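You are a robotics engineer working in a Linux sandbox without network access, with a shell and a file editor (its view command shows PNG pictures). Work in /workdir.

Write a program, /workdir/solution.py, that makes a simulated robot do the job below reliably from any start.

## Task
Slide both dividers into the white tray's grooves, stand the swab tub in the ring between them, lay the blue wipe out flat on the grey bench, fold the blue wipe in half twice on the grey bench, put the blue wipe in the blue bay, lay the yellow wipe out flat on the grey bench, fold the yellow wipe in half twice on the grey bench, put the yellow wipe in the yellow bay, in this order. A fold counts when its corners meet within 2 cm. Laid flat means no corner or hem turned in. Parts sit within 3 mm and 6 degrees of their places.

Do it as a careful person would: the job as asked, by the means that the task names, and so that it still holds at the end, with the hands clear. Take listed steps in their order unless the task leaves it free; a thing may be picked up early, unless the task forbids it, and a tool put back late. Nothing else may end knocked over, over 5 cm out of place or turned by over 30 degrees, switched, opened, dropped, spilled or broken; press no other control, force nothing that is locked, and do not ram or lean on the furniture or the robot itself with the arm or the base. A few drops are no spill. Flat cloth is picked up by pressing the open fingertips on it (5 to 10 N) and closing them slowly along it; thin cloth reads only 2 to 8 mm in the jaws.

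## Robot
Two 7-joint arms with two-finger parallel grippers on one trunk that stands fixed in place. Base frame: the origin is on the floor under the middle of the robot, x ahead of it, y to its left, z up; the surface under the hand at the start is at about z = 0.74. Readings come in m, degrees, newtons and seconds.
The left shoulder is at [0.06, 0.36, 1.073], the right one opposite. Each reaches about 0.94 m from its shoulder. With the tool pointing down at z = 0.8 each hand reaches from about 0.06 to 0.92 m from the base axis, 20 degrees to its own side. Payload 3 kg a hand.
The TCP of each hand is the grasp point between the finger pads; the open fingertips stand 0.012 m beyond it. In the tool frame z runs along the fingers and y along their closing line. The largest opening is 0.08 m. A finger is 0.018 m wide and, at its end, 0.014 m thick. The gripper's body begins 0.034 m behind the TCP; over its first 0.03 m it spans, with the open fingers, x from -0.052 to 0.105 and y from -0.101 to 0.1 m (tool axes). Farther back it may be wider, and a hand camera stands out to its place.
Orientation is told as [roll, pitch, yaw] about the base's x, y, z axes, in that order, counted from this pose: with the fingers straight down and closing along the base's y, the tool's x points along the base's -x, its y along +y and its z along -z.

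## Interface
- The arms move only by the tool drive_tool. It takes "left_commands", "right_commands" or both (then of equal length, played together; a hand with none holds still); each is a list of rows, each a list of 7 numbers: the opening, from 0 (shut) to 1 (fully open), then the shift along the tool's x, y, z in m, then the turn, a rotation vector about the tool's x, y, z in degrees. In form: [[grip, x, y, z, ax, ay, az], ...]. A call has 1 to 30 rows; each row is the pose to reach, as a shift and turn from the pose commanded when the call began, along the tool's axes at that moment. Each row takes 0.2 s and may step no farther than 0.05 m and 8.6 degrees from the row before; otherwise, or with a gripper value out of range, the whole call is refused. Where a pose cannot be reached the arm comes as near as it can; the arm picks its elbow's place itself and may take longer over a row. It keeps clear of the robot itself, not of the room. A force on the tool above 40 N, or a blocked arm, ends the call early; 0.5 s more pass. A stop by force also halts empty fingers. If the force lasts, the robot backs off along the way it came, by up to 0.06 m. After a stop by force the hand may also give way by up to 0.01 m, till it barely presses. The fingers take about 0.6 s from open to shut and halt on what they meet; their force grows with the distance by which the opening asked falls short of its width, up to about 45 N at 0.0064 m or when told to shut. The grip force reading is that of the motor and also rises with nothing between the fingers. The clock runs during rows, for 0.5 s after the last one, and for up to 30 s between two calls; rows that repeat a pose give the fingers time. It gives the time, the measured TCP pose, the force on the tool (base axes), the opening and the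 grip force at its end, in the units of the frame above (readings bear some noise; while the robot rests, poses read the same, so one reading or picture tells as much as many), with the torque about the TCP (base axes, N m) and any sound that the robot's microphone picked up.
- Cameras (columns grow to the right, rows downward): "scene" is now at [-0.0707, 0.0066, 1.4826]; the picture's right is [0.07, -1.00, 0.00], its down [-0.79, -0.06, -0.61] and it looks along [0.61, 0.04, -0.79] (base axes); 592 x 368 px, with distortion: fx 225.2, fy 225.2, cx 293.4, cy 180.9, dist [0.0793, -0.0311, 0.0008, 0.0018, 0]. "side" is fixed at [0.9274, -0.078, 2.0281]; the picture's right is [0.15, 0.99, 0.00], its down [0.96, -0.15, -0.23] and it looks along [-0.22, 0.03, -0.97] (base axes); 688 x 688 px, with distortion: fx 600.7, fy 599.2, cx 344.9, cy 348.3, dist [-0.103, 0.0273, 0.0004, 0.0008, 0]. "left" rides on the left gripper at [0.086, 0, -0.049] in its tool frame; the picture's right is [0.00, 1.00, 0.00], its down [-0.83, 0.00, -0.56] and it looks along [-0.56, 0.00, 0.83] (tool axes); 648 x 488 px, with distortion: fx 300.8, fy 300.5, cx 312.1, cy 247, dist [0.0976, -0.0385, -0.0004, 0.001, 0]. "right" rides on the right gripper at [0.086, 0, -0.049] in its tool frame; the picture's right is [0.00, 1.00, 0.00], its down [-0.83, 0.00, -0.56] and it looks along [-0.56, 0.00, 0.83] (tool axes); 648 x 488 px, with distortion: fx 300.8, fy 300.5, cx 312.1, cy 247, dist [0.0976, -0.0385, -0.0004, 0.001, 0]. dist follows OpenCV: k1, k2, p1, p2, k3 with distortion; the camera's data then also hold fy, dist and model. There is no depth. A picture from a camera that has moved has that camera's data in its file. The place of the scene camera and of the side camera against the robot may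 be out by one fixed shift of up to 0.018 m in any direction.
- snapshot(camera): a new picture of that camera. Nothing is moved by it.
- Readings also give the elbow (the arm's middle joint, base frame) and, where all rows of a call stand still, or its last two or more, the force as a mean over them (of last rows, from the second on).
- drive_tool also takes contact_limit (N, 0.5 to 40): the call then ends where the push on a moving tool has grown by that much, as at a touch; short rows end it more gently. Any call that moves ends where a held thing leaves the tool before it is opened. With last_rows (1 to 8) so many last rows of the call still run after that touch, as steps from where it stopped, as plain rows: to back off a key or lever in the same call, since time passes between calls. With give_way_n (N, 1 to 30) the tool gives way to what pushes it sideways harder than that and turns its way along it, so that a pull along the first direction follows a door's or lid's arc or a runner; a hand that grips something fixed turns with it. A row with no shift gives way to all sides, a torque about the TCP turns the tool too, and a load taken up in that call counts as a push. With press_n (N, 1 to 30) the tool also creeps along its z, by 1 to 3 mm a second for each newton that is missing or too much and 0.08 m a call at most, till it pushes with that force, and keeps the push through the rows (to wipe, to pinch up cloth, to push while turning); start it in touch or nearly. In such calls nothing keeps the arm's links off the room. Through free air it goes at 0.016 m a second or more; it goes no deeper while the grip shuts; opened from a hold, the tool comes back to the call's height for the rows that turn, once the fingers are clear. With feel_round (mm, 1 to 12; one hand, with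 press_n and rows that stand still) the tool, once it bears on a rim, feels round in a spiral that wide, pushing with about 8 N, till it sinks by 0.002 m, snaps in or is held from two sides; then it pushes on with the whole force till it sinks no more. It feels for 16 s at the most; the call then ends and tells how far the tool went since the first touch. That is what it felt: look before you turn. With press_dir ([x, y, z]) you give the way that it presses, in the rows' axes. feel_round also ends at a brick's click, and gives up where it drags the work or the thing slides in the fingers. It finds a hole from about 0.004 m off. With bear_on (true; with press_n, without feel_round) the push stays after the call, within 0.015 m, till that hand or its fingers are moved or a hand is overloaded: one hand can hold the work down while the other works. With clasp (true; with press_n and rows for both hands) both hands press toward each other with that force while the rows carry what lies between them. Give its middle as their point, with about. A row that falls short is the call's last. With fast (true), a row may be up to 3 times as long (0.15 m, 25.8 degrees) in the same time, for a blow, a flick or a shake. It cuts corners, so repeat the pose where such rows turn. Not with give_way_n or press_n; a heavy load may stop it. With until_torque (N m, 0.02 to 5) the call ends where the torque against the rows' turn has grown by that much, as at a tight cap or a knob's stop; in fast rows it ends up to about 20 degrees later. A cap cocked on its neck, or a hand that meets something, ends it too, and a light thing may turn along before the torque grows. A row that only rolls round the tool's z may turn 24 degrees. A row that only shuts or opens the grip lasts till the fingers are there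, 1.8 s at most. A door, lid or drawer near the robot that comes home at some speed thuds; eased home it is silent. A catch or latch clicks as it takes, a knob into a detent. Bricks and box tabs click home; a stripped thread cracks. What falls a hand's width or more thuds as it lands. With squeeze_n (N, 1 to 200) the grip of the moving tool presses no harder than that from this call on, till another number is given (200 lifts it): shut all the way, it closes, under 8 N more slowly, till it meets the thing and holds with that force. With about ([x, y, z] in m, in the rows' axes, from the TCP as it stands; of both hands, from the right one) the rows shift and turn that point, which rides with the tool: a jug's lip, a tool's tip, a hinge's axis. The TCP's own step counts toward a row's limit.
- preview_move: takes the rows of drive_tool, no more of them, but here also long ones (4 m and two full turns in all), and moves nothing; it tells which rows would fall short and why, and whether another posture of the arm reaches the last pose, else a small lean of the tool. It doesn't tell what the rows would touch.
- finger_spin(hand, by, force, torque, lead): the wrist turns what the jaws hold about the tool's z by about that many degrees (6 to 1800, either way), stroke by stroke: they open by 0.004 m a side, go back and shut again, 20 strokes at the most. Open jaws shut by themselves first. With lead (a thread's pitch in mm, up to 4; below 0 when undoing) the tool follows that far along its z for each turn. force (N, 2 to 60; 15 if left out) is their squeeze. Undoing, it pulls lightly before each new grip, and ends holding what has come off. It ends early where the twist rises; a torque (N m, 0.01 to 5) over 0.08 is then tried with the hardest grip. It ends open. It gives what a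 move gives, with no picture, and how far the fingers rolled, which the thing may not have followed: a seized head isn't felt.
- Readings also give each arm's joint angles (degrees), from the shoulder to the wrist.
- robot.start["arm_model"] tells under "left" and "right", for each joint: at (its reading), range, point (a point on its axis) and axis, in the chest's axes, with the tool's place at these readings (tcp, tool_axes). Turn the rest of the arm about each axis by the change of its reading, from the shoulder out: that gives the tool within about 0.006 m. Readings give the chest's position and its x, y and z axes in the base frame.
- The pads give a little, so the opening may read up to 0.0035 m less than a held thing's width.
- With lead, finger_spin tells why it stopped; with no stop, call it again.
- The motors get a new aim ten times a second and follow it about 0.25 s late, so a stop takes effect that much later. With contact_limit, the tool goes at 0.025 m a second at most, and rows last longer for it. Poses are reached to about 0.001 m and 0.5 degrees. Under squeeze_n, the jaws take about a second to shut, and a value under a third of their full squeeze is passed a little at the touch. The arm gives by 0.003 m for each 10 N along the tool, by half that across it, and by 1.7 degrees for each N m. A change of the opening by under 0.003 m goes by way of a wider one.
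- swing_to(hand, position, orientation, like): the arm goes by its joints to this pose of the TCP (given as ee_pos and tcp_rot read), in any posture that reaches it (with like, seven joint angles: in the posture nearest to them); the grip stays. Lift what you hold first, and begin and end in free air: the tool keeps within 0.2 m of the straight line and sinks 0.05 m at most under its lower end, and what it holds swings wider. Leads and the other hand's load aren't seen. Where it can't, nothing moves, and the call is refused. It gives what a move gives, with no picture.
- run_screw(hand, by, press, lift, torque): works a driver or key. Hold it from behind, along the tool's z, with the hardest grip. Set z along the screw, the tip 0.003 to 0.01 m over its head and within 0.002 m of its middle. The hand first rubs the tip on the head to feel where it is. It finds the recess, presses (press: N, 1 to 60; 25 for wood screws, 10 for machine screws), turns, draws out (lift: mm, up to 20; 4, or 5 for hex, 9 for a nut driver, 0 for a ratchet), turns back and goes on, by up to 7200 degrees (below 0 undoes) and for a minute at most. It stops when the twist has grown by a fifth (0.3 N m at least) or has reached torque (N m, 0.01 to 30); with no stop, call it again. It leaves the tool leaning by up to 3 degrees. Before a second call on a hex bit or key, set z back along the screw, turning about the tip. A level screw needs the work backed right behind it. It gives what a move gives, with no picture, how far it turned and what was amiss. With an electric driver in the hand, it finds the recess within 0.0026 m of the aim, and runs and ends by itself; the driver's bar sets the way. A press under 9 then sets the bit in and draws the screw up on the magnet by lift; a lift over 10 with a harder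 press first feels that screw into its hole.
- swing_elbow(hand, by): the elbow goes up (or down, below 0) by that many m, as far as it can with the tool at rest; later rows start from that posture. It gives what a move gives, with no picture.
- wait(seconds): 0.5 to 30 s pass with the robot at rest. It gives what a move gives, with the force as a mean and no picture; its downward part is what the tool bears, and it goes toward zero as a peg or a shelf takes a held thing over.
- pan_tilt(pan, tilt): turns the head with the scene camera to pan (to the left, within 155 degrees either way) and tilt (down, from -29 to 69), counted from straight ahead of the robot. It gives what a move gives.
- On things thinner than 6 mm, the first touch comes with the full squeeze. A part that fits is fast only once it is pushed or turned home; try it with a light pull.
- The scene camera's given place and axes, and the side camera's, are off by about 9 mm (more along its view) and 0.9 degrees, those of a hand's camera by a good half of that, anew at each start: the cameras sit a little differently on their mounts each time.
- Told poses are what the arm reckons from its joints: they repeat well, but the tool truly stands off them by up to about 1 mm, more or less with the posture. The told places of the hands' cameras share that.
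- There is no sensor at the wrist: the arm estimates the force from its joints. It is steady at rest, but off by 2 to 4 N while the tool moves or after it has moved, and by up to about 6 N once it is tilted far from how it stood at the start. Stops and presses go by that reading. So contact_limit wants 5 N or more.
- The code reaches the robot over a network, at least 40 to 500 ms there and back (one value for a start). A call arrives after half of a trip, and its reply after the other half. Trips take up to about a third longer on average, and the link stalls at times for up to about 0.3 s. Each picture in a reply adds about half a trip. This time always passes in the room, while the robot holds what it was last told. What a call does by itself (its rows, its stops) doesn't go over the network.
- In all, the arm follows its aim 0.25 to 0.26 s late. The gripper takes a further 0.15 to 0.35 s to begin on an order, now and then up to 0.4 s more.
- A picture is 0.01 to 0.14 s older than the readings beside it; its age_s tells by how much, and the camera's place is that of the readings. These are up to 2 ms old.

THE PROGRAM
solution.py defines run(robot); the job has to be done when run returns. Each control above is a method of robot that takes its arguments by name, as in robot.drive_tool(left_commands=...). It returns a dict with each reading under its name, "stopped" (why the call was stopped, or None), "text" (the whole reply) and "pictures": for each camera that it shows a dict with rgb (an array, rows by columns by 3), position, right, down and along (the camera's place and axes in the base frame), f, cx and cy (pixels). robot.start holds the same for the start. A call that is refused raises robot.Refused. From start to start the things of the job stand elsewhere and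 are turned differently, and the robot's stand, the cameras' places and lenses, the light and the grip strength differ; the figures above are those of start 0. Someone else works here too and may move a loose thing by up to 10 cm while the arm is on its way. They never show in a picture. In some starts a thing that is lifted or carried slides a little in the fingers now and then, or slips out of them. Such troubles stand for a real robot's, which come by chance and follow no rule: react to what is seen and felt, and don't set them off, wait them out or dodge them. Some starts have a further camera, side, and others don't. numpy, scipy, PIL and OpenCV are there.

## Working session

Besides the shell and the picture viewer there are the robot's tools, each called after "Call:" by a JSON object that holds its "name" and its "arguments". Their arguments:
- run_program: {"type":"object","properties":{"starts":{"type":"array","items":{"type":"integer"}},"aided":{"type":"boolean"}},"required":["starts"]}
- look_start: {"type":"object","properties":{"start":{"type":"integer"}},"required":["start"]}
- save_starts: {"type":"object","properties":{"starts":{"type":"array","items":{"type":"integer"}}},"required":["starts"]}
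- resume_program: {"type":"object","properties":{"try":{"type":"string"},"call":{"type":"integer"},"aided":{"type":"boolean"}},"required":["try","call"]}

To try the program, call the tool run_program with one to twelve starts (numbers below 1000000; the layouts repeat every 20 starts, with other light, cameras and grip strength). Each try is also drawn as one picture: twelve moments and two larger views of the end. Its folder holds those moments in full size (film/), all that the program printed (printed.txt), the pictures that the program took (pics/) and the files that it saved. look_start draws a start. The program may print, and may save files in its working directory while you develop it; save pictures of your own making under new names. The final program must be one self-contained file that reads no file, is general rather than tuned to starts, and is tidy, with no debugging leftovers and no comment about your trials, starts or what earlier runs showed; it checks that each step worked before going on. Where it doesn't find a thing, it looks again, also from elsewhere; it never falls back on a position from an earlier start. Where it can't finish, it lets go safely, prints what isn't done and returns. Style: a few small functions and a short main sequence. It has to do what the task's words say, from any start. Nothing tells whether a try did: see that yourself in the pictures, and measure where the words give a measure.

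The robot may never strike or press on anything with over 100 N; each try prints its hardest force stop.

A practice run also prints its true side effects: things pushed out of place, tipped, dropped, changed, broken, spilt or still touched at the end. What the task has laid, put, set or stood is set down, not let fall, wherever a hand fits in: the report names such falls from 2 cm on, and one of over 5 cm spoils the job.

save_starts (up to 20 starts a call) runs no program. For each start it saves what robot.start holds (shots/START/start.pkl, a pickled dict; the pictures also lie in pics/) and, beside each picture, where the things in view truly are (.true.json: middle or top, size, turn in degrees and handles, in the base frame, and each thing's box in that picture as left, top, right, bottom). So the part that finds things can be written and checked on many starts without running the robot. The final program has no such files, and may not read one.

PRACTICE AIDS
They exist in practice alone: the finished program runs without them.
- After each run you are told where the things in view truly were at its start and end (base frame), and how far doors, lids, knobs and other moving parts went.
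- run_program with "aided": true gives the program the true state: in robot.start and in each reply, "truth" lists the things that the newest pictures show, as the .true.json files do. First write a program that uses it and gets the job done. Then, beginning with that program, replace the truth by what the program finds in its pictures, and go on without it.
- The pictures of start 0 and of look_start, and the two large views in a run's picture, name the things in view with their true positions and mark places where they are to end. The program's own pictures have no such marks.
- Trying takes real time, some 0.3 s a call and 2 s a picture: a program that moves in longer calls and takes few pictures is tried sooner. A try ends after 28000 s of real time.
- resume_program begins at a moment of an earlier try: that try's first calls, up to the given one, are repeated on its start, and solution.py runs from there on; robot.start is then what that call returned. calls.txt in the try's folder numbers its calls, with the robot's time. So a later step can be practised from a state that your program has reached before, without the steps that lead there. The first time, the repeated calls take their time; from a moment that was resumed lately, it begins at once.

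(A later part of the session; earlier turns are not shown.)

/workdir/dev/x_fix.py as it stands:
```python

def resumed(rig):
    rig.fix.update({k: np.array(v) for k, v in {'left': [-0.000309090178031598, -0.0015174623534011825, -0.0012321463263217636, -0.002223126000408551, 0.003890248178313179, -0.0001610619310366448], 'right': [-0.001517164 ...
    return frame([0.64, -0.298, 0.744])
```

```bash
cd /workdir; cat src/d_cloth.py
```

```text
# ---------------------------------------------------------------- handling a wipe

TOUCH = BENCH + FINGERTIP + 0.002       # height of the TCP with the fingertips on a wipe
WORK = np.array([0.40, 0.01, BENCH])    # where both arms work freely side by side
NEAREST = 0.046                         # half the least gap between the two TCPs
GIVE = 0.0003                           # of an arm along its tool, for each newton


def raised(poses, height):
    """The poses with the fingertips that high over a wipe."""
    return {hand: shifted(pose, (TOUCH + height - pose[2, 3]) * UP) for hand, pose in poses.items()}


def abreast(middle, half, facing, height=0.0, lean=0.0, toe=(90, 90)):
    """Both hands back to back, each half from the middle and turned in by its toe."""
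    pair = frame(at_height(middle, TOUCH + height), facing)
    return {hand: pair @ tool([0, SIDE[hand] * half, 0], -SIDE[hand] * turn, -lean) for hand, turn in zip(HANDS, toe)}


def carry(rig, *stations, step=0.025):
    """Follows the stations, and goes on where a jolt or a slip stops the move."""
    for _ in range(4):
        start = {hand: rig.pose(hand) for hand in stations[0]}
        if not rig.follow(*stations, step=step):
            return
        hand = next(iter(start))
        places = np.array([station[hand][:3, 3] for station in (start, *stations)])
        off = np.linalg.norm(places - rig.place(hand), axis=1)
        stations = stations[np.argmin(off[:-1] + off[1:] - np.linalg.norm(np.diff(places, axis=0), axis=1)):]
    raise Failed("an arm is blocked")


def approach(rig, poses, opening, height=0.055):
    """Brings the hands over the poses, keeping low where they come near the trunk."""
    rig.opening.update(dict.fromkeys(poses, opening))
    over = raised(poses, height)
    halfway = {}
    for hand, pose in over.items():
        start, end = coordinates(hand, rig.pose(hand)), coordinates(hand, pose)
        middle = (start + end) / 2
        halfway[hand] = tool(middle[:3] - abs(start[2] - end[2]) / 4 * UP, *middle[3:])
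    rig.follow(halfway, over)
    return all(gap(rig.place(hand), pose[:3, 3]) < 0.008 for hand, pose in over.items())


def press(rig, poses, force, under=0.0015):
    """Sets the fingertips down with about that force, told by how far the arms give."""
    rig.follow(raised(poses, 0.018))
    aim = raised(poses, -under)
    if rig.follow(aim, step=0.005):
        aim = {hand: rig.pose(hand) for hand in poses}
    bear_down(rig, {hand: force - (rig.place(hand)[2] - aim[hand][2, 3]) / GIVE for hand in poses})


def bear_down(rig, forces):
    rig.follow({hand: shifted(rig.pose(hand), -GIVE * force * UP) for hand, force in forces.items()})


def lift_off(rig, hands, height=0.05):
    carry(rig, raised({hand: rig.pose(hand) for hand in hands}, height))


def survey(rig, colour, place=WORK, hand="left", distance=0.41):
    """Looks down on the wipe with one hand's camera, the other hand aside."""
    other = HANDS[hand == "left"]
    if gap(rig.place(other), ASIDE[other][:3, 3]) > 0.02:
        approach(rig, {other: ASIDE[other]}, OPEN, ASIDE[other][2, 3] - TOUCH)
    elsewhere = [(0.62, 0.25), (0.45, 0.05), (0.72, 0.05), (0.5, 0.4)]
    for attempt in range(7):
        pose = overlook(hand, at_height(place, BENCH), distance if place[0] < 0.55 else 0.32)
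        approach(rig, {hand: pose}, OPEN, pose[2, 3] - TOUCH)
        try:
            shape = Shape([rig.look(hand)], colour, at_height(place, BENCH), rig.tray)
        except Failed:
            if not elsewhere:
                raise
            place = elsewhere.pop(0)
            continue
        if shape.real.all() or gap(shape.middle, place) < 0.02:
            break
        place = shape.middle
    mark("survey", shape)  # DEV
    return shape


def sides_of(quad):
    return gap(quad, np.roll(quad, -1, 0))


def is_even(shape, folds, slack=0.0):
    """Whether the outline is that of a wipe which lies flat, or is folded corner on corner so many times."""
    quad = shape.quad()
    sizes = np.sort(sides_of(quad)) / WIPE * np.repeat([(1, 1), (2, 1), (2, 2)][folds], 2)
    strays = max(abs(cv2.pointPolygonTest(np.float32(quad[:, :2]), tuple(point[:2]), True)) for point in shape.rim[::3])
    blunt = gap(quad[:, None], shape.rim).min(1).max()
    if shape.share > 0.85 or folds: mark("    even?", folds, round(shape.share, 3), mm(sides_of(quad)), mm(strays), mm(blunt))  # DEV
    return (sizes.min() > (0.963, 0.93, 0.86)[folds] - slack and sizes.max() < 1.06 + slack and shape.share * 2 ** folds > 0.93
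            and strays < 0.008 + slack / 20 and blunt < (0.011 if folds else 0.008) + slack / 12)


def midlines(quad):
    """The two lines that join the middles of opposite sides: across from right to left, and along from near to far."""
    middles = (quad + np.roll(quad, -1, 0)) / 2
    across, along = sorted((middles[::2], middles[1::2]), key=lambda line: abs(unit(line[0] - line[1])[0]))
    return across[across[:, 1].argsort()], along[along[:, 0].argsort()]


def drag(rig, grab, yaw, opening, *path):
    """Presses the left fingertips on the wipe and slides it along a path of places, each with a turn."""
    poses = {"left": tool(grab, yaw)}
    approach(rig, poses, opening, 0.07)
    press(rig, poses, 5)
    z = rig.place("left")[2]
    carry(rig, *({"left": tool(at_height(goal, z), yaw + turn)} for goal, turn in path), step=0.02)
    lift_off(rig, poses, 0.07)


def slide(rig, grab, turn):
    """Turns the wipe as a whole and brings it to the work place."""
    yaw = (heading(grab - SHOULDER["left"]) + heading(WORK - SHOULDER["left"]) - turn) / 2
    drag(rig, grab, yaw, OPEN, (WORK, turn))
    mark("slide", round(turn), round(gap(grab, WORK), 2))  # DEV


def fetch(rig, shape):
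    """Slides the wipe to the work place, first toward the robot and so clear of the other wipe."""
    grab = shape.inside(shape.middle + 0.3 * way(-120), 0.018)
    yaw = heading(grab + WORK - 2 * SHOULDER["left"])
    drag(rig, grab, yaw, 0.015, ((0.46, max(grab[1], 0.03)), 0), (WORK - [0.06, 0.08, 0], 0))
    mark("fetch")  # DEV


def swing(shape, grab, turn):
    """The path on which a drag turns the wipe about its middle at the work place."""
    return [(placed(frame(WORK, part), grab - shape.middle), part) for part in np.linspace(0, turn, 4)[1:]]


def scrape(rig, shape, outward):
    """Slides one side of the wipe over the bench's edge and back, which hangs and scrapes its folds out."""
    depth, opening = (0.04, 0.05) if shape.share > 0.6 else (0.025, 0.02)
    grab, turn = shape.inside(shape.middle - 0.06 * way(outward), depth), wrap(180 - outward)
    path = swing(shape, grab, turn)
    y = path[-1][0][1]
    drag(rig, grab, -55 - turn / 2, opening, *path, ((EDGE + 0.04, y), turn), ((WORK[0] + 0.06, y), turn))
    mark("scrape", round(outward))  # DEV


def pinch(rig, poses, force, under=0.0015, step=0.0032):
    """Presses the open fingertips on the wipe and shuts them along it."""
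    press(rig, poses, force, under)
    for _ in range(4):
        if not rig.gather(poses, step):
            break
        bear_down(rig, dict.fromkeys(poses, force))
    rig.grip(poses, 0.0)


def let_go(rig, hands, opening):
    """Opens the fingers along the wipe, which smooths out the pinch."""
    rig.grip(hands, opening, 2)
    if rig.state["stopped"]:
        rig.grip(hands, opening)


def take_up(rig, poses, opening, least):
    """Pinches the wipe and lifts it a little; lets go again unless each hold reads at least so thick."""
    if not approach(rig, poses, opening):
        mark("unreached")  # DEV
        return False
    pinch(rig, poses, 8)
    rec("shut", widths=np.array(list(map(rig.width, poses))))  # DEV
    if min(map(rig.width, poses)) > least:
        carry(rig, raised(poses, 0.04), step=0.012)
        if min(map(rig.width, poses)) > least:
            return True
        carry(rig, raised(poses, 0), step=0.012)
    mark("missed", np.array(list(map(rig.width, poses))))  # DEV
    let_go(rig, poses, opening)
    lift_off(rig, poses)
    return False


def tilted(pose, toward, angle):
    """The pose with the fingers swung by an angle toward a level direction."""
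    return nudged(pose, np.r_[0, 0, 0, np.radians(angle) * np.cross(toward, UP) @ pose[:3, :3]])


def trail(rig, poses, back, *path, step=0.018):
    """Leads the hands along a path: how far back from the poses, how high, and how far the fingers swing back."""
    carry(rig, *(raised({hand: shifted(tilted(pose, back, tilt), behind * back) for hand, pose in poses.items()}, height)
                 for behind, height, tilt in path), step=step)


def spread(rig, shape, holds):
    """Lifts the wipe by two holds, so that its folds fall open, and trails it down again."""
    middle, half, facing = holds.mean(0), max(gap(*holds) / 2, NEAREST), heading(holds[1] - holds[0]) + 90
    turn = wrap(4 - facing, 180)
    if abs(turn) > 11 or gap(middle, WORK) > 0.06:
        goal = WORK - 0.04 * way(facing + turn)
        drag(rig, middle, wrap(facing + 55 + turn / 2, 180) - 55 - turn / 2, 0.07, *swing(shape, middle, turn)[:2], (goal, turn))
        middle, facing = goal, facing + turn
    lean = 9 * (half < 0.08)
    if take_up(rig, abreast(middle, half, wrap(facing, 180), lean=lean), 0.032, 0.001):
        poses = abreast(WORK - [0.08, 0, 0], half, 0, lean=lean)
        trail(rig, poses, way(0), (0.11, 0.12, 0), (0.21, 0.25, 0), step=0.025)
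        trail(rig, poses, way(0), (0.21, 0.21, 0), (0.135, 0.13, 0), (0.06, 0.055, 0), (0, 0.006, 0), step=0.022)
        let_go(rig, poses, 0.04)
        lift_off(rig, poses, 0.06)
    carry(rig, abreast(WORK, half + 0.05, 0, 0.07, lean))
    mark("two")  # DEV


def lay_flat(rig, colour, shape):
    """Brings the wipe to the work place and opens it there, square to the robot; gives its shape."""
    before, stalls, skew = shape.share, 0, -0.002
    for attempt in range(45):
        if gap(shape.middle, WORK) > 0.15:
            fetch(rig, shape)
            before = 0
        elif is_even(shape, 0, 0.004 * min(stalls, 5)):
            (right, left), (near, far) = midlines(shape.quad())
            turn, before = 94 - heading(left - right), 0
            if (far - near) @ unit(left - right) < skew:
                skew, turn = (far - near) @ unit(left - right) - 0.002, turn - 90 * np.sign(turn)
            elif abs(turn) < 11 and gap(shape.middle, WORK) < 0.035:
                return shape
            slide(rig, shape.middle, turn)
        elif 1 - shape.share < 0.9 * (1 - before):
            scrape(rig, shape, shape.lack())
            before = shape.share
        elif shape.share > 0.8 and stalls % 5 < 4 or not shape.hems():
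            scrape(rig, shape, 90 + wrap(shape.lack(), 90))
            before, stalls = shape.share, stalls + 1
        else:
            hems = shape.hems()
            spread(rig, shape, hems[(0, 0, 1, 0, 2)[stalls % 5] % len(hems)])
            before, stalls = min(shape.share, 0.55), stalls + 1
        shape = survey(rig, colour)
    raise Failed(f"the {colour} wipe would not lie flat")
```

```bash
cd /workdir; cat src/e_fold.py
```

```text
# ---------------------------------------------------------------- folding and stowing a wipe

CORNER = 135        # heading of the loose corners of a wipe that has been folded twice
DEPTH = 0.026       # how far behind those corners the hand holds it


def crease(shape, inset):
    """Middle, half length and facing of the line across the wipe on which the hands take it."""
    (right, left), _ = midlines(shape.quad())
    return (left + right) / 2, max(gap(left, right) / 2 - inset, NEAREST), heading(left - right) - 90


def sight(rig, colour, shape, opening, lean):
    """Brings both hands over the wipe and sees it anew from both sides; gives nothing if it has been moved."""
    middle, _, facing = crease(shape, 0)
    approach(rig, abreast(middle, 0.083, facing, lean=lean), opening, 0.125)
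    seen = Shape([rig.look(hand) for hand in HANDS], colour, middle, rig.tray, reach=0.17)
    return seen if gap(seen.quad()[:, None], shape.quad()).min(1).max() < 0.015 else None


def fold_once(rig, colour, shape):
    """Lifts the flat wipe by its middle line, so that it hangs in half, and trails it down again."""
    begin("F1"); rec("far", shape)  # DEV
    shape = sight(rig, colour, shape, 0.03, 0)
    if shape is None:
        return
    middle, half, facing = crease(shape, 0.022)
    pair_up(rec("pre", shape, mid=middle, facing=facing), middle, facing, 1)  # DEV
    if take_up(rig, abreast(middle, half, facing), 0.03, 0.00175):
        poses = abreast(WORK - [0.04, 0, 0], half, 0)
        trail(rig, poses, way(0), (0.04, 0.1, 0), (0.17, 0.15, 0), step=0.025)
        trail(rig, poses, way(0), (0.17, 0.12, 0), (0.11, 0.088, 0), (0.06, 0.05, 0), (0, 0.006, 0))
        let_go(rig, poses, 0.035)
        trail(rig, poses, way(0), (0, 0.003, 0), (-0.04, 0.003, 0), (-0.04, 0.023, 0), (-0.02, 0.06, 0), step=0.01)


def turn_lengthwise(rig, colour, shape):
    """Turns the halved wipe till its loose edges are to the left; gives its shape, if it is still even."""
    for _ in range(4):
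        if not is_even(shape, 1, 0.01):
            break
        across, _ = sorted(midlines(shape.quad()), key=lambda line: gap(*line))
        facing = wrap(heading(across[1] - across[0]) - 60, 180) - 30
        if -8 < facing < 15 and gap(shape.middle, WORK) < 0.04:
            return shape
        slide(rig, across.mean(0), 4 - facing)
        shape = survey(rig, colour)
    return None


def fold_again(rig, colour, shape):
    """Halves the lengthwise wipe as before, but trails it away from the robot; tells whether it was lifted."""
    begin("F2")  # DEV
    shape = sight(rig, colour, shape, 0.066, 9)
    if shape is None:
        return False
    middle, half, facing = crease(shape, 0.017)
    pair_up(rec("pre", shape, mid=middle, facing=facing + 180), middle, facing + 180, 2)  # DEV
    lifted = take_up(rig, abreast(middle, half, facing, lean=9), 0.066, 0.0027)
    if lifted:
        poses, back = abreast(WORK + [0.05, 0, 0], half, 0, lean=9), way(180)
        trail(rig, poses, back, (0.05, 0.12, 0))
        rec("hang")  # DEV
        trail(rig, poses, back, (0.07, 0.135, 25), (0.13, 0.135, 50), (0.245, 0.13, 50), (0.245, 0.083, 50), step=0.025)
        trail(rig, poses, back, (0.19, 0.07, 50), (0.14, 0.052, 48), (0.06, 0.045, 44), (0.04, 0.034, 37), (0.02, 0.018, 25))
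        let_go(rig, poses, 0.035)
        trail(rig, poses, back, (-0.015, 0.018, 25), (-0.02, 0.04, 0), (0, 0.06, 0), step=0.01)
    carry(rig, abreast(WORK, half + 0.05, 0, 0.06, 9))
    return lifted


def fold_twice(rig, colour, shape):
    """Folds the flat wipe, and stops at a fold that has gone wrong; gives its shape."""
    fold_once(rig, colour, shape)
    shape = survey(rig, colour)
    rec("post", shape)  # DEV
    for _ in range(3):
        shape = turn_lengthwise(rig, colour, shape)
        if shape is None:
            break
        if fold_again(rig, colour, shape):
            shape = survey(rig, colour, WORK, "right", 0.28); rec("post", shape, back=way(180)); return shape  # DEV
            return survey(rig, colour, WORK, "right", 0.28)
        shape = survey(rig, colour)
    return survey(rig, colour)


def take_corner(rig, shape):
    """Shuts the right hand round the four loose corners, which gathers them, and lifts the wipe if it has them all."""
    quad = shape.quad()
    quad = np.roll(quad, -(quad @ way(CORNER)).argmax(), 0)
    out = unit(unit(quad[0] - quad[1]) + unit(quad[0] - quad[3]))
    rec("pre", shape, back=out)  # DEV
    for depth in (DEPTH, DEPTH + 0.012):
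        poses = {"right": tool(quad[0] - depth * out, heading(out))}
        approach(rig, poses, OPEN)
        pinch(rig, poses, 0.5, 0.003, 0.0039)
        rec("shut", widths=np.array([rig.width("right")]), look=["right"], back=out); RECS[-1]["par"]["depth"] = depth  # DEV
        if rig.width("right") > 0.0025:
            trail(rig, poses, -out, (0.012, 0.04, 0), (0.06, 0.16, 0))
            rec("held", widths=np.array([rig.width("right")]), back=out)  # DEV
            return rig.width("right") > 0.001
        let_go(rig, poses, OPEN)
        lift_off(rig, poses)
    return False


def set_down(rig, corner):
    """Lays the folded wipe down with its loose corners at a frame whose x points out over them, and pats them flat."""
    poses, back, floor = {"right": corner @ tool([-DEPTH, 0, 0])}, -corner[:3, 0], corner[2, 3] - BENCH
    trail(rig, poses, back, (0.045, 0.15, 0), (0.04, 0.085, 0), (0.02, 0.045, 0), (0, floor + 0.028, 0), (0, floor + 0.02, 0))
    rec("down", back=-back)  # DEV
    let_go(rig, poses, 0.035)
    rec("open", back=-back)  # DEV
    rig.opening["right"] = 0.052
    trail(rig, poses, back, (0, floor + 0.025, 0), *[(0, 0.045, 0)] * 3, (0, 0.08, 0), (0.055, 0.08, 0))
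    rec("off", back=-back)  # DEV
    rig.grip(poses, 0.0)
    trail(rig, poses, back, *((behind, floor + height, 0) for behind in (0.055, 0.04, 0.026, 0.013, 0, -0.012)
                              for height in (0.034, 0.012, 0.002, 0.002, 0.034)), (-0.012, 0.06, 0), step=0.022)


def neaten(rig, colour, shape):
    """Gathers the corners of the folded wipe and lays it down again till it is even; gives its shape."""
    for _ in range(3):
        begin("hop")  # DEV
        if is_even(shape, 2, 0.35) and take_corner(rig, shape):
            set_down(rig, frame(WORK + [0, 0.035, 0], CORNER))
        shape = survey(rig, colour, WORK + [0.05, -0.02, 0], "right", 0.28)
        rec("post", shape, back=way(CORNER))  # DEV
        if is_even(shape, 2) or not is_even(shape, 2, 0.35):
            break
    return shape


def put_in_bay(rig, colour):
    """Takes the held wipe high over the tray's parts and lays it in its bay; tells whether it lies well there."""
    side, middle = np.sign(BAY[colour]), placed(rig.tray, [0, BAY[colour], 0])
    corner = rig.tray @ frame([0.06, side * 0.169, 0], side * 45)
    carry(rig, raised({"right": rig.pose("right")}, 0.2), raised({"right": rig.tray @ tool([0, 0.15, 0])}, 0.25),
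          raised({"right": corner @ tool([-0.07, 0, 0])}, 0.25))
    set_down(rig, corner)
    rig.travel("right", viewpoint(middle, 0.28, 0, 18, 20))
    shape = Shape([rig.look("right")], colour, middle, z=FLOOR + 0.003, reach=0.13)
    rec("post", shape, back=corner[:3, 0])  # DEV
    return is_even(shape, 2, 0.15)


def take_back(rig, colour):
    """Brings a wipe that lies badly in its bay back to the work place."""
    for yaw in (0, 90, 45):
        poses = {"right": rig.tray @ tool([0, BAY[colour], 0], yaw)}
        rig.opening["right"] = 0.06
        rig.travel("right", raised(poses, 0.06)["right"])
        pinch(rig, poses, 8, -0.005)
        if rig.width("right") > 0.001:
            lift_off(rig, poses, 0.33)
            trail(rig, {"right": tool(WORK, 90)}, way(0), (0.1, 0.3, 0), (0.04, 0.1, 0), (-0.04, 0.006, 0), step=0.025)
            let_go(rig, poses, 0.05)
            lift_off(rig, poses, 0.06)
            mark("back")  # DEV
            return
        lift_off(rig, poses, 0.14)


def stow_wipe(rig, colour):
    """Lays a wipe out, folds it and puts it in its bay; begins anew where a step has gone wrong."""
    found = [middle for middle, _ in spot(rig.look("scene"), colour, BENCH + 0.015, 20) if not in_tray(rig.tray, middle)]
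    V["colour"] = colour; V["cycle"] = V.get("cycle", -1) + 1; ev("CYCLE")  # DEV
    shape = survey(rig, colour, found[0] if found else WORK)
    for _ in range(8):
        shape = fold_twice(rig, colour, lay_flat(rig, colour, shape))
        if not is_even(shape, 2, 0.35):
            ev("BAD1")  # DEV
            continue
        shape = neaten(rig, colour, shape)
        if not is_even(shape, 2):
            ev("BAD3")  # DEV
            continue
        follow_tray(rig, list(BAY)[list(BAY).index(colour):])
        begin("bay")  # DEV
        if take_corner(rig, survey(rig, colour, shape.middle, "right", 0.28)):
            if put_in_bay(rig, colour):
                rig.move("right", tool([0.56, -0.36, 0.93]))
                return
            take_back(rig, colour)
        shape = survey(rig, colour)
    raise Failed(f"the {colour} wipe would not stay folded corner on corner")
```

```bash
cd /workdir; cat src/b_parts.py
```

```text
# ---------------------------------------------------------------- the tray and its parts

FLOOR = BENCH + 0.004                       # top of the tray's floor
BAY = {"blue": 0.111, "yellow": -0.111}     # middles of the bays, along the tray
GROOVES = (-0.029, 0.029)
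LABEL = (box((-0.0527, 0.0527), (-0.0527, 0.0527), (0,))[:, None] + disc(0.007, count=16)).reshape(-1, 3)
DIVIDER = [np.r_[box((-0.0015, 0.0015), (-0.0848, 0.0848), (0.004, 0.039)),
                 box((-0.0015, 0.0015), (-0.081, 0.081), (0.0,))],
           box((-0.006, 0.006), (-0.022, 0.022), (0.039, 0.057))]
LID = [np.r_[disc(0.021, 0.074), disc(0.021, 0.09)]]
ASIDE = {"left": tool((0.52, 0.33, 0.85), -30), "right": tool((0.46, -0.36, 0.82), 10)}
ON_BENCH = np.array([0.02, 0.02, 1e-5, 1e-5, 1e-5, 0.3])    # how a standing thing may differ from a guess


def over_bench(point):
    return 0.2 < point[0] < 1.03 and abs(point[1]) < 0.7


def spot(view, colour, z, least=12):
    """The patches of a colour over the bench, each with its middle."""
    found = [(view.middle(blob, z), blob) for blob in view.blobs(colour, least)]
    return [(middle, blob) for middle, blob in found if over_bench(middle)]


def guess_tray(view):
    """The tray's rough pose: a blue and a yellow label with white floor between them."""
    best, brightest = None, 1.15 * np.median(view.rgb)
    labels = [[middle for middle, blob in spot(view, colour, FLOOR, 40) if 0.007 < view.area(blob, FLOOR) < 0.018]
              for colour in BAY]
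    for blue, yellow in product(*labels):
        pose = frame((blue + yellow) / 2, heading(blue - yellow) - 90)
        floor = view.pixels(placed(pose, box((-0.05, -0.04, 0.04, 0.05), (-0.01, 0, 0.01), (0,))))
        light = np.median(cv2.remap(view.rgb, np.float32([floor]), None, cv2.INTER_LINEAR).min(2))
        if abs(gap(blue, yellow) - 2 * BAY["blue"]) < 0.035 and light > brightest:
            best, brightest = pose, light
    return best


def label_edges(view, tray, colours=tuple(BAY)):
    edges = []
    for colour in colours:
        near = [blob for middle, blob in spot(view, colour, FLOOR, 400)
                if gap(middle, placed(tray, [0, BAY[colour], 0])) < 0.065]
        if near:
            edges.append((view, view.edge(near[0], colour), LABEL + [0, BAY[colour], 0]))
    return edges


def calibrate(rig, hand, tray, poses, doubt):
    """Fits the hand camera's mounting error and the tray's pose to the labels seen from the poses."""
    edges = []
    for pose in poses:
        rig.travel(hand, pose)
        edges += label_edges(rig.look(hand), tray)
    if len(edges) <= len(poses):
        return False

    def residuals(x):
        return np.concatenate([misfit(nudged(view.told, x[:6]), rays, [placed(nudged(tray, x[6:]), label)])
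                               for view, rays, label in edges])

    x, share = solve(residuals, [0.003] * 3 + [0.004] * 3 + [doubt, doubt, 1e-4, 1e-6, 1e-6, 5 * doubt])
    print("calib", hand, np.round(x, 4), share)  # DEV
    if share > 0.7:
        rig.fix[hand], rig.tray = x[:6], nudged(tray, x[6:])
    return share > 0.7


def find_tray(rig):
    """Finds the tray and calibrates the right hand's camera on it."""
    for lookout in (None, (0.6, -0.3, BENCH), (0.6, -0.1, BENCH)):
        if lookout:
            rig.travel("right", viewpoint(lookout, 0.45, 0, 15))
        tray = guess_tray(rig.look("right" if lookout else "scene"))
        round_it = ((0.3, -65, 10), (0.25, 0, 0), (0.3, 65, 10), (0.33, 0, 22))
        if tray is not None and calibrate(rig, "right", tray, [viewpoint(tray[:3, 3], *how) for how in round_it], 0.02):
            return
    raise Failed("the tray was not found")


def follow_tray(rig, bare=tuple(BAY)):
    """Finds the tray anew by its bare labels, in case it has been moved."""
    for distance in (0.3, 0.42):
        rig.travel("right", viewpoint(rig.tray[:3, 3], distance, 0, 0, 12), 0.2)
        view = rig.look("right")
        for guess in (rig.tray, guess_tray(view)):
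            edges = [] if guess is None else label_edges(view, guess, bare)
            if len(edges) < len(bare):
                continue
            x, share = solve(lambda x: np.concatenate([misfit(view.pose, rays, [placed(nudged(guess, x), label)])
                                                       for _, rays, label in edges]), ON_BENCH)
            print("tray", np.round(x[[0, 1, 5]], 4), round(share, 2))  # DEV
            if share > 0.6:
                if gap(placed(nudged(guess, x), LABEL), placed(rig.tray, LABEL)).max() > 0.002:
                    rig.tray = nudged(guess, x)
                return
    raise Failed("the tray is no longer to be found")


def ready_left(rig):
    """Calibrates the left hand's camera on the tray, with the right hand out of its way."""
    for _ in range(3):
        follow_tray(rig)
        rig.move("right", tool([0.56, -0.38, 0.92]), ASIDE["right"])
        over = placed(rig.tray, [-0.04, 0.15, 0.2])
        if calibrate(rig, "left", rig.tray, [tool(over, -20), tool(over, -85, -10), tool(over, -150)], 0.0005):
            return
        rig.travel("left", ASIDE["left"])
    raise Failed("the left hand's camera does not show the tray")


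def fit_things(view, colour, blobs, model, guesses, spread):
    """Refines the poses of like things by the outlines of their patches; gives them and the share that fits."""
    rays = np.concatenate([view.edge(blob, colour) for blob in blobs] + [np.empty((0, 3))])
    if len(rays) < 20:
        return guesses, 0.0

    def poses(x):
        return [nudged(guess, part) for guess, part in zip(guesses, x.reshape(-1, 6))]

    x, share = solve(lambda x: misfit(view.pose, rays, [placed(p, solid) for p in poses(x) for solid in model]),
                     np.tile(spread, len(guesses)))
    print("fit", colour, [np.round(coordinates("right", p @ FINGERS_DOWN), 4).tolist() for p in poses(x)], round(share, 2))  # DEV
    return poses(x), share


def in_tray(tray, point):
    return (np.abs(placed(np.linalg.inv(tray), point)[..., :2]) < (0.09, 0.195)).all(-1)


def divider_in_rest(view, tray, count):
    """Pose of the nearest of so many dividers that stand in the rest."""
    blobs = [blob for middle, blob in spot(view, "red", BENCH + 0.03, 150) if not in_tray(tray, middle)]
    if not blobs:
        return None
    points = view.on_plane(np.argwhere(np.any(blobs, 0))[::5, ::-1], BENCH + 0.03)
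    yaw = wrap(heading(np.linalg.eigh(np.cov(points[:, :2].T))[1][:, 0]), 180)
    rest = frame(at_height(points.mean(0), BENCH + 0.006), yaw)
    guesses = [rest @ frame([0.044 * (k - (count - 1) / 2), 0, 0]) for k in range(count)]
    poses, share = fit_things(view, "red", blobs, DIVIDER, guesses, ON_BENCH)
    return poses[0] if share > 0.4 else None


def standing_tub(view):
    lids = spot(view, "green", BENCH + 0.085, 100)
    if not lids:
        return None
    middle, blob = lids[0]
    (pose,), share = fit_things(view, "green", [blob], LID, [frame(at_height(middle, BENCH))], ON_BENCH * [1, 1, 1, 1, 1, 1e-4])
    return pose if share > 0.3 else None


def holding(rig):
    return 0.035 < rig.width("right") < 0.048


def take(rig, find, grasp_of):
    """Homes in on a part with the right hand and lifts it; gives its pose in the hand, if it is held."""
    rig.opening["right"] = OPEN
    for _ in range(5):
        part = find(rig.look("right"))
        if part is None:
            return None
        grasp = grasp_of(part)
        hover = grasp @ frame([0, 0, -0.065])
        if np.linalg.norm(hover[:3, 3] - rig.place("right")) < 0.008:
            break
        rig.travel("right", hover, 0.12)
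    rig.opening["right"] = 0.066
    if not rig.move("right", hover, grasp, step=0.015):
        rig.grip(["right"], 0.0)
    held = np.linalg.inv(rig.pose("right")) @ part
    rig.move("right", shifted(rig.pose("right"), 0.03 * UP), step=0.01)
    return held if holding(rig) else None


def lower_into(rig, goal, shifts, near):
    """Lowers the held part till it is that near its seat, trying to the sides where it lands on a rim."""
    for shift in shifts:
        height = min(rig.place("right")[2] - goal[2, 3] + 0.005, 0.065)
        rig.move("right", shifted(rig.pose("right"), 0.003 * UP), shifted(goal, shift + height * UP), step=0.012)
        if not holding(rig):
            return False
        rig.move("right", shifted(goal, shift - 0.003 * UP), contact_limit=8)
        print("depth short", rig.place("right") - goal[:3, 3])  # DEV
        if rig.place("right")[2] - goal[2, 3] < near:
            return True
    return False


def release(rig):
    rig.grip(["right"], 0.06)
    rig.move("right", shifted(rig.pose("right"), 0.07 * UP))


def pushed_home(rig, top, force):
    """Presses on a part with the shut fingers; tells whether its top is where it belongs."""
    rig.grip(["right"], 0.0)
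    rig.travel("right", tool(top + (FINGERTIP + 0.025) * UP, -90), 0.13)
    touched = rig.move("right", tool(top + (FINGERTIP - 0.008) * UP, -90), contact_limit=force)
    error = rig.place("right")[2] - FINGERTIP - top[2]
    print("pushed home", bool(touched), error)  # DEV
    rig.move("right", shifted(rig.pose("right"), 0.06 * UP))
    return touched and abs(error) < 0.004


def put_back(rig, grasp):
    """Returns the held part to where it was taken."""
    if holding(rig):
        rig.travel("right", shifted(grasp, 0.04 * UP))
        lower_into(rig, grasp, np.outer([0, 1, -1], 0.003 * at_height(grasp[:3, 0], 0)), 0.01)
        release(rig)


def seat_divider(rig, seat, held):
    """Slides the held divider down its grooves, allowing for how it has shifted in the fingers."""
    for least_tilt in (0.07, 0.0):
        rig.travel("right", shifted(seat, 0.075 * UP) @ np.linalg.inv(held), 0.14)
        view, expected = rig.look("right"), rig.pose("right") @ held
        (seen,), _ = fit_things(view, "red", view.blobs("red", 1000)[:1], DIVIDER, [expected],
                                [0.008, 0.001, 0.008, 0.01, 0.15, 0.02])
        print("in hand change", np.round(coordinates("right", np.linalg.inv(expected) @ seen @ FINGERS_DOWN), 4))  # DEV
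        if gap(seen[:3, 2], expected[:3, 2]) < least_tilt and abs(seat[:, 0] @ (seen - expected)[:, 3]) < 0.003:
            seen = shifted(expected, (seen - expected)[2, 3] * UP)
        held = np.linalg.inv(rig.pose("right")) @ seen
        if lower_into(rig, seat @ np.linalg.inv(held), np.outer([0, 1, -1, 2, -2], 0.0016 * seat[:3, 0]), 0.02):
            return True
    return False


def insert_divider(rig, groove, count):
    for attempt in range(4):
        rig.opening["right"] = OPEN
        rig.travel("right", viewpoint(placed(rig.tray, [0.17, 0, 0]), 0.36, 25 * (attempt % 2), 0))
        held = take(rig, lambda view: divider_in_rest(view, rig.tray, count),
                    lambda divider: reaching("right", placed(divider, [0, 0, 0.054]), heading(divider[:3, 0])))
        if held is None:
            continue
        grasp = shifted(rig.pose("right"), -0.03 * UP)
        follow_tray(rig)
        seat = rig.tray @ frame([0, groove, 0], -90)
        if not seat_divider(rig, seat, held):
            put_back(rig, grasp)
            continue
        release(rig)
        if any(pushed_home(rig, placed(seat, [0, 0, 0.057]), force) for force in (7, 15)):
            return
        break
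    raise Failed("a divider would not go into its grooves")


def insert_dividers(rig):
    for done, groove in enumerate(GROOVES):
        insert_divider(rig, groove, len(GROOVES) - done)


def stand_tub(rig):
    for attempt in range(5):
        rig.opening["right"] = OPEN
        lids = spot(rig.look("scene"), "green", BENCH + 0.08, 4)
        place = lids[0][0] if lids else placed(rig.tray, [0.15 * (attempt != 1), (0.25, 0, 0.1, 0.4, 0.25)[attempt], 0])
        rig.travel("right", viewpoint(place, 0.3, 20, -10), 0.18)
        held = take(rig, standing_tub,
                    lambda tub: reaching("right", placed(tub, [0, 0, 0.068]), heading(tub[:3, 3] - SHOULDER["right"])))
        if held is None:
            continue
        grasp, yaw = shifted(rig.pose("right"), -0.03 * UP), rig.state["right_tcp_rot"][2]
        follow_tray(rig)
        goal = rig.tray @ frame(np.zeros(3), -90 - yaw) @ np.linalg.inv(held)
        rig.travel("right", shifted(goal, 0.075 * UP))
        if not lower_into(rig, goal, [np.zeros(3), *(0.002 * way(side) for side in (-90, 90, 0, 180))], 0.005):
            put_back(rig, grasp)
            continue
        release(rig)
        if any(pushed_home(rig, placed(rig.tray, [0, 0, 0.09]), force) for force in (7, 15)):
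            return
        break
    raise Failed("the swab tub would not go into its ring")
```

```bash
cd /workdir; cat dev/harness.py; ls dev; cat dev/ed.py dev/res.py dev/fl.py dev/an.py
```

```text
# ================= development harness =================
from itertools import combinations
import builtins, time, pickle, traceback
_log = None
def print(*a, **k):
    global _log
    if _log is None:
        _log = open("log.txt", "w")
    builtins.print(*a, **k, file=_log); _log.flush()
np.set_printoptions(precision=4, suppress=True, linewidth=200)
VIEWS = []
T0 = time.time()
class Spy:
    def __init__(self, robot):
        self._r = robot; self.start = robot.start; self.Refused = robot.Refused; self.n = 0; self.truth = robot.start.get("truth"); self.last = robot.start
        self.elbow = [0, 0]
    def __getattr__(self, name):
        f = getattr(self._r, name)
        def call(**kw):
            if time.time() - T0 > V.get("limit", 1800) and name == "snapshot" and kw["camera"] == "left": raise Failed("out of time")
            r = f(**kw); self.n += 1
            if r.get("truth") is not None and name == "snapshot": self.truth = r["truth"]
            if name == "snapshot":
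                p = dict(r["pictures"][kw["camera"]]); p.pop("rgb")
                VIEWS.append(dict(n=self.n, cam=kw["camera"], pic=p, truth=r.get("truth"), fix=RIG.fix.get(kw["camera"]) if RIG else None, state={k: v for k, v in self.last.items() if k[:5] in ("left_", "right")}))
                print(f"[{self.n}] snap {kw['camera']} #{len(VIEWS)-1}")
            elif "clock" in r and "left_ee_pos" in r:
                self.last = r
                self.elbow = [max(self.elbow[0], r["left_elbow"][1]), min(self.elbow[1], r["right_elbow"][1])]
                hs = [h for h in HANDS if h + "_commands" in kw or kw.get("hand") == h]
                o = {k: v for k, v in kw.items() if "commands" not in k}
                extra = [l for l in r["text"].split("\n") if not l.startswith(("left_", "right_", "clock", "chest", "head", "left joints", "right joints", "stops so far", "hardest press"))]
                print(f"[{self.n}] t{r['clock']} {name if name != 'drive_tool' else ''}{o or ''}", *[f"{h[0]}:{r[h+'_ee_pos']}{r[h+'_tcp_rot']} F{r[h+'_force']} w{r[h+'_gripper_width']} ey{r[h+'_elbow'][1]:.2f} j{[int(j) for j in r[h+'_joint angles']]}".replace(", ", ",") for h in hs], *[" !! " + e[:150] for e in extra])
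            else:
                print(f"[{self.n}] {name}", r["text"][:300])
            return r
        return call
RIG = None
def true(name, rig=None):
    if RIG.robot.truth is None: return []
    RIG.robot.snapshot(camera="side")
    return [t for t in RIG.robot.truth if t["name"] == name]
def note(*a):
    print(*a); builtins.print(*a)
def run(robot):
    global RIG
    t = time.time()
    spy = Spy(robot)
    RIG = Rig(spy)
    try:
        experiment(RIG)
    except Exception:
        print(traceback.format_exc()); note(traceback.format_exc()[-150:])
    pickle.dump(VIEWS, open("views.pkl", "wb"))
    note("real", round(time.time() - t), "elbows", spy.elbow)

LAYOUTS = np.array([[0.5614, 0.2642, 0.9982], [0.5837, 0.2151, 0.989], [0.4935, 0.2104, 1.0358], [0.5667, 0.2768, 1.0218], [0.5899, 0.2548, 1.057], [0.4728, 0.2177, 1.0291], [0.6048, 0.2848, 1.0611], [0.5467, 0.231, 1.0385], [0.6288, 0.2162, 1.0805], [0.6068, 0.3269, 1.0164], [0.5048, 0.2366, 1.064], [0.5453, 0.2087, 1.0472], [0.5826, 0.2271, 1.0307], [0.6056, 0.2264, 1.017], [0.4628, 0.2471, 1.0186], [0.4563, 0.256, 1.0283], [0.515, 0.2658, 1.0849], [0.5355, 0.2281, 0.9809], [0.5842, 0.266, 1.003], [0.5577, 0.2604, 1.0648]])
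def layout(rig):
    return int(np.argmin(np.linalg.norm(LAYOUTS - rig.robot.start["left_ee_pos"], axis=1)))
def corners_of(colour, tag=""):
    t = true(colour + " wipe")
    if not t: return None, None
    t = t[0]
    C = np.array(t["own_corners"])
    note(tag, "d01,12,23,30,02,13", [int(round(1000 * np.linalg.norm(C[i] - C[j]))) for i, j in ((0, 1), (1, 2), (2, 3), (3, 0), (0, 2), (1, 3))], t["lies_open"], t["top_z"])
    print(t)
    return C, np.array(t["centre"])

V = dict(colour="blue")
EVENTS = open("events.txt", "w") if False else None
def ev(*a):
    global EVENTS
    if EVENTS is None: EVENTS = open("events.txt", "w")
    s = " ".join(str(np.round(1000 * x, 1).tolist()).replace(" ", "") if isinstance(x, np.ndarray) else str(x) for x in a)
    print("EV", s); builtins.print(s, file=EVENTS); EVENTS.flush()
def mm(x):
    return str(np.round(1000 * np.array(x)).astype(int).tolist()).replace(" ", "")
def cloth():
    t = [t for t in (RIG.robot.truth or []) if t["name"] == V["colour"] + " wipe"]
    return t[0] if t else None
def stack(t, turn=0):
    C = np.array(t["own_corners"])[V.get("order", [0, 1, 2, 3])]
    R = placed(frame([0, 0, 0], -turn), C - C[3])[:3]
    return f"d{mm(R[:, 0])} e{mm(R[:, 1])} z{mm(R[:, 2])} top {t['top_z']} WORST {mm(max(np.linalg.norm(C[i] - C[j]) for i, j in combinations(range(4), 2)))}"
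def mark(tag, *a):
    rig = RIG
    if tag == "survey":
        t = cloth(); s = [f"  see#{len(VIEWS)-1} t{rig.state['clock']:.0f} share {a[0].share:.2f}"]
        if t:
            C = np.array(t["own_corners"]); s += ["true", t["lies_open"], mm([np.linalg.norm(C[i] - C[j]) for i, j in ((0, 1), (1, 2), (2, 3), (3, 0), (0, 2), (1, 3))]), t["top_z"]]
        return ev(*s)
    if tag == "bay":
        t = true(V["colour"] + " wipe")
        if not t: return ev(tag, *a)
        C = np.array(t[0]["own_corners"])
        return ev("BAY", *a[1:], stack(t[0], a[0]))
    if tag in ("pre", "held", "folded"):
        t = true(V["colour"] + " wipe")
        if not t: return ev(" ", tag)
        C = np.array(t[0]["own_corners"])
        if tag == "pre":
            n, mid, d, e = a[0], a[1], way(a[2]), way(a[2] + 90)
            V["n"] = n
            far = [i for i in range(4) if (C[i] - mid) @ d > 0]
            if len(far) != 2: V["pairs"] = []; return ev("odd")
            V["pairs"] = [(i, [j for j in ((i + 1) % 4, (i - 1) % 4) if j not in far][0]) for i in far]
            V["pairs"].sort(key=(lambda p: p[0] not in V.get("top", ())) if n == 2 else (lambda p: -C[p[0]] @ e))
            if n == 1: V["top"] = far
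            else: (ot, ob), (it, ib) = V["pairs"]; V["order"] = [ot, it, ib, ob]
            V["line"] = [f"F{n} pre", mm([((C[i] + C[j] - 2 * mid) @ d, (C[i] - C[j]) @ e) for i, j in V["pairs"]])]
        elif tag == "held":
            if V["n"] == 2: ev("   held", *a, stack(t[0]))
        elif V["n"] == 2: ev(*V["line"], stack(t[0]))
        elif V["pairs"]: ev(*V["line"], "fold", mm([(C[i] - C[j])[:2] for i, j in V["pairs"]]), "WORST", mm(max(np.linalg.norm(C[i] - C[j]) for i, j in V["pairs"])))
        return
    ev(tag, *a)

def both_calibrated(rig, parts=False):
    find_tray(rig)
    if parts:
        insert_dividers(rig); stand_tub(rig)
    ready_left(rig)

RECS = []
def begin(kind, **par):
    RECS.append(dict(kind=kind, par=par, t=RIG.state["clock"], colour=V["colour"], cycle=V.get("cycle")))
    return par
def rec(tag, shape=None, look=(), **kw):
    if not RECS: return
    for hand in look:
        if V.get("pics", 1): RIG.look(hand)
    if shape is None:
        t = true(V["colour"] + " wipe"); t = t[0] if t else None
    else:
        t = cloth(); kw.update(quad=shape.quad(), rim=np.float32(shape.rim[:, :2]), share=shape.share)
    if t: kw.update(C=np.array(t["own_corners"]), top=t["top_z"], open=t["lies_open"])
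    RECS[-1][tag] = dict(kw, n=RIG.robot.n, poses={h: RIG.pose(h) for h in HANDS})
    RECS[-1]["order"] = V.get("order"); RECS[-1]["pairs"] = V.get("pairs")
    pickle.dump(RECS, open("recs.pkl", "wb"))
    return kw.get("C")
def worst(C):
    return max(np.linalg.norm(C[i] - C[j]) for i, j in combinations(range(4), 2))
def pair_up(C, mid, facing, n):
    if C is None: return
    d, e = way(facing), way(facing + 90)
    far = [i for i in range(4) if (C[i] - mid) @ d > 0]
    if len(far) != 2 or (far[0] - far[1]) % 2 == 0: V["pairs"] = None; return
    V["pairs"] = [(i, [j for j in ((i + 1) % 4, (i - 1) % 4) if j not in far][0]) for i in far]
    V["pairs"].sort(key=(lambda p: p[0] not in V.get("top", ())) if n == 2 else (lambda p: -C[p[0]] @ e))
    if n == 1: V["top"] = far
    else: (ot, ob), (it, ib) = V["pairs"]; V["order"] = [ot, it, ib, ob]
RNG = None
def pick(*a):
    global RNG
    if RNG is None: RNG = np.random.default_rng(int(sum(np.asarray(p["rgb"]).sum() for p in RIG.robot.start.get("pictures", {}).values())) + 1)
    return a[RNG.integers(len(a))]
an.py
base.py
cal0.pkl
cal0.py
cal1.pkl
cal13.pkl
cal2.pkl
corn.py
crum.py
div.py
e1.py
e2.py
ed.py
f1.py
f2.py
feat.py
fl.py
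flp.py
harness.py
hem.py
hem2.py
hem3.py
lg.py
log.txt
off.py
pics.py
res.py
sheet.py
show.py
stalls.pkl
steps.py
t1.py
t2.py
t3.py
t4.py
t5.py
t6.py
t7.py
t8.py
t9.py
tub.py
tub2.py
tub3.py
tubs.pkl
vis0.py
x_air.py
x_all.py
x_b1.py
x_b2.py
x_b3.py
x_b4.py
x_b5.py
x_b6.py
x_cl1.py
x_cl2.py
x_cl3.py
x_cl4.py
x_cl5.py
x_cl6.py
x_cl7.py
x_cl8.py
x_common.py
x_cyc.py
x_drag.py
x_f2.py
x_fix.py
x_h1.py
x_mid.py
x_one.py
x_parts.py
x_r.py
x_scr.py
x_sd.py
x_slide.py
x_t.py
x_tr.py
x_trial.py
A, B, C, D, E, F = [f'/workdir/src/{n}.py' for n in 'a_core b_parts c_see d_cloth e_fold f_main'.split()]
def sub(path, old, new, count=1):
    s = open(path).read(); assert old in s, (path, old); open(path, 'w').write(s.replace(old, new) if count == 0 else s.replace(old, new, count))
def between(path, a, b, new):
    s = open(path).read(); i = s.index(a); j = s.index(b, i) if b else len(s); open(path, 'w').write(s[:i] + new + s[j:])
import pickle,sys
V=pickle.load(open(f'/workdir/runs/{sys.argv[1]}/views.pkl','rb'))
F={c:[v['fix'].tolist() for v in V if v['cam']==c][-1] for c in ('left','right')}
open('/workdir/dev/x_fix.py','w').write(f"\ndef resumed(rig):\n    rig.fix.update({{k: np.array(v) for k, v in {F}.items()}})\n    return frame([0.64, -0.298, 0.744])\n")
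import sys,glob,re
for f in sorted(glob.glob(f'/workdir/runs/{sys.argv[1]}*/events.txt')):
    o=[]
    for l in open(f):
        w=l.split()
        if 'see#' in l:
            s=str(int(round(100*float(w[3]))))
            if len(w)>6:
                d=sorted(eval(w[6]))
                if d[-1]<70: s+=f'({d[-1]})'
                elif d[1]<45 and 0.45<float(w[3])<0.58 and d[2]>200 and o and o[-1][0] in '91': s+=f'<{d[1]}>'
            o.append(s)
        elif w[0]=='even?': continue
        elif w[0]=='CYCLE': o.append('\n   ')
        else: o.append({'scrape':'c','slide':'l','fetch':'f','shake':'S','missed':'m','two':'T'}.get(w[0],'['+w[0]+']'))
    print(f.split('start')[1].split('/')[0],re.sub(r' ([clSfT]) ',r'\1',' '.join(o)))
import pickle,sys,glob,numpy as np
from itertools import combinations
def mm(x): return str(np.round(1000*np.array(x)).astype(int).tolist()).replace(' ','')
def way(a): return np.array([np.cos(np.radians(a)),np.sin(np.radians(a)),0])
def worst(C): return max(np.linalg.norm(C[i]-C[j]) for i,j in combinations(range(4),2))
def load(runs):
    out=[]
    for run in runs.split(','):
        for f in sorted(glob.glob(f'/workdir/runs/{run}*/recs.pkl')):
            for r in pickle.load(open(f,'rb')):
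                r['start']=f.split('start')[1].split('/')[0]; r['dir']=f[:-9]; out.append(r)
    return out
def axes(s):
    q=s['quad']; q=np.roll(q,-np.linalg.norm(q-np.median(s['C'],0),axis=1).argmin(),0)
    if 'back' in s: return np.array([s['back'],np.cross(s['back'],[0,0,1]),[0,0,1]]),q
    e=q[2]-q[3]; e/=np.linalg.norm(e); return np.array([np.cross(e,[0,0,1]),e,[0,0,1]]),q
def rel(r,tag,A=None):
    s=r[tag]; C=s['C'][r['order']]
    if A is None: A=axes(s)[0] if 'quad' in s else np.eye(3)
    return (C-C[3])[:3]@A.T
def stack(r,tag,A=None):
    if tag not in r or 'C' not in r[tag] or not r['order']: return '-'
    R=rel(r,tag,A); s=r[tag]
    t=f"d{mm(R[:,0])} e{mm(R[:,1])} z{mm(R[:,2])} W{mm(worst(s['C']))}"
    if tag=='post':
        t+=f" top{mm(s['top']-.74)}"
        if 'quad' in s: q=axes(s)[1]; t+=" "+mm(np.linalg.norm(q-np.roll(q,-1,0),axis=1))
    return t
def w(r): return '/'.join(','.join('%.1f'%(1000*x) for x in r[t]['widths']) for t in('shut','held') if t in r and 'widths' in r[t])
def pre(r):
    s=r['pre'];C=s['C']; d,e=way(s['facing']),way(s['facing']+90)
    return mm([((C[i]+C[j]-2*s['mid'])@d,(C[i]-C[j])@e) for i,j in r['pairs']]) if r['pairs'] else '?'
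def prs(r,t):
    return mm([(r[t]['C'][i]-r[t]['C'][j])[:2] for i,j in r['pairs']])+' W'+mm(max(np.linalg.norm(r[t]['C'][i]-r[t]['C'][j]) for i,j in r['pairs'])) if t in r and r['pairs'] else '-'
def par(r): return ' '.join(f"{k}={v*1000:g}" if isinstance(v,float) and abs(v)<.5 else f"{k}={v}" for k,v in r['par'].items())
if __name__=='__main__':
    R=load(sys.argv[1])
    for kind in sys.argv[2:]:
        print('==',kind)
        for r in sorted([r for r in R if r['kind']==kind and 'pre' in r],key=lambda r:[str(v) for v in r['par'].values()]):
            h=f"{r['start']}.{r['cycle']} {par(r)} w{w(r)}"
            if kind=='F1': print(h,'pre',pre(r),*(['open',prs(r,'open')] if 'open' in r else []),'->',prs(r,'post'),'top'+mm(r['post']['top']-.74) if 'post' in r else '')
            elif kind[:2]=='F2': print(h,'pre',pre(r),*[t+mm(-rel(r,t)[:,2]) for t in ('hang','held') if t in r and r['order'] and 'C' in r[t]],'->',stack(r,'post'))
            else: print(h,stack(r,'pre'),'->',stack(r,'post'))
```

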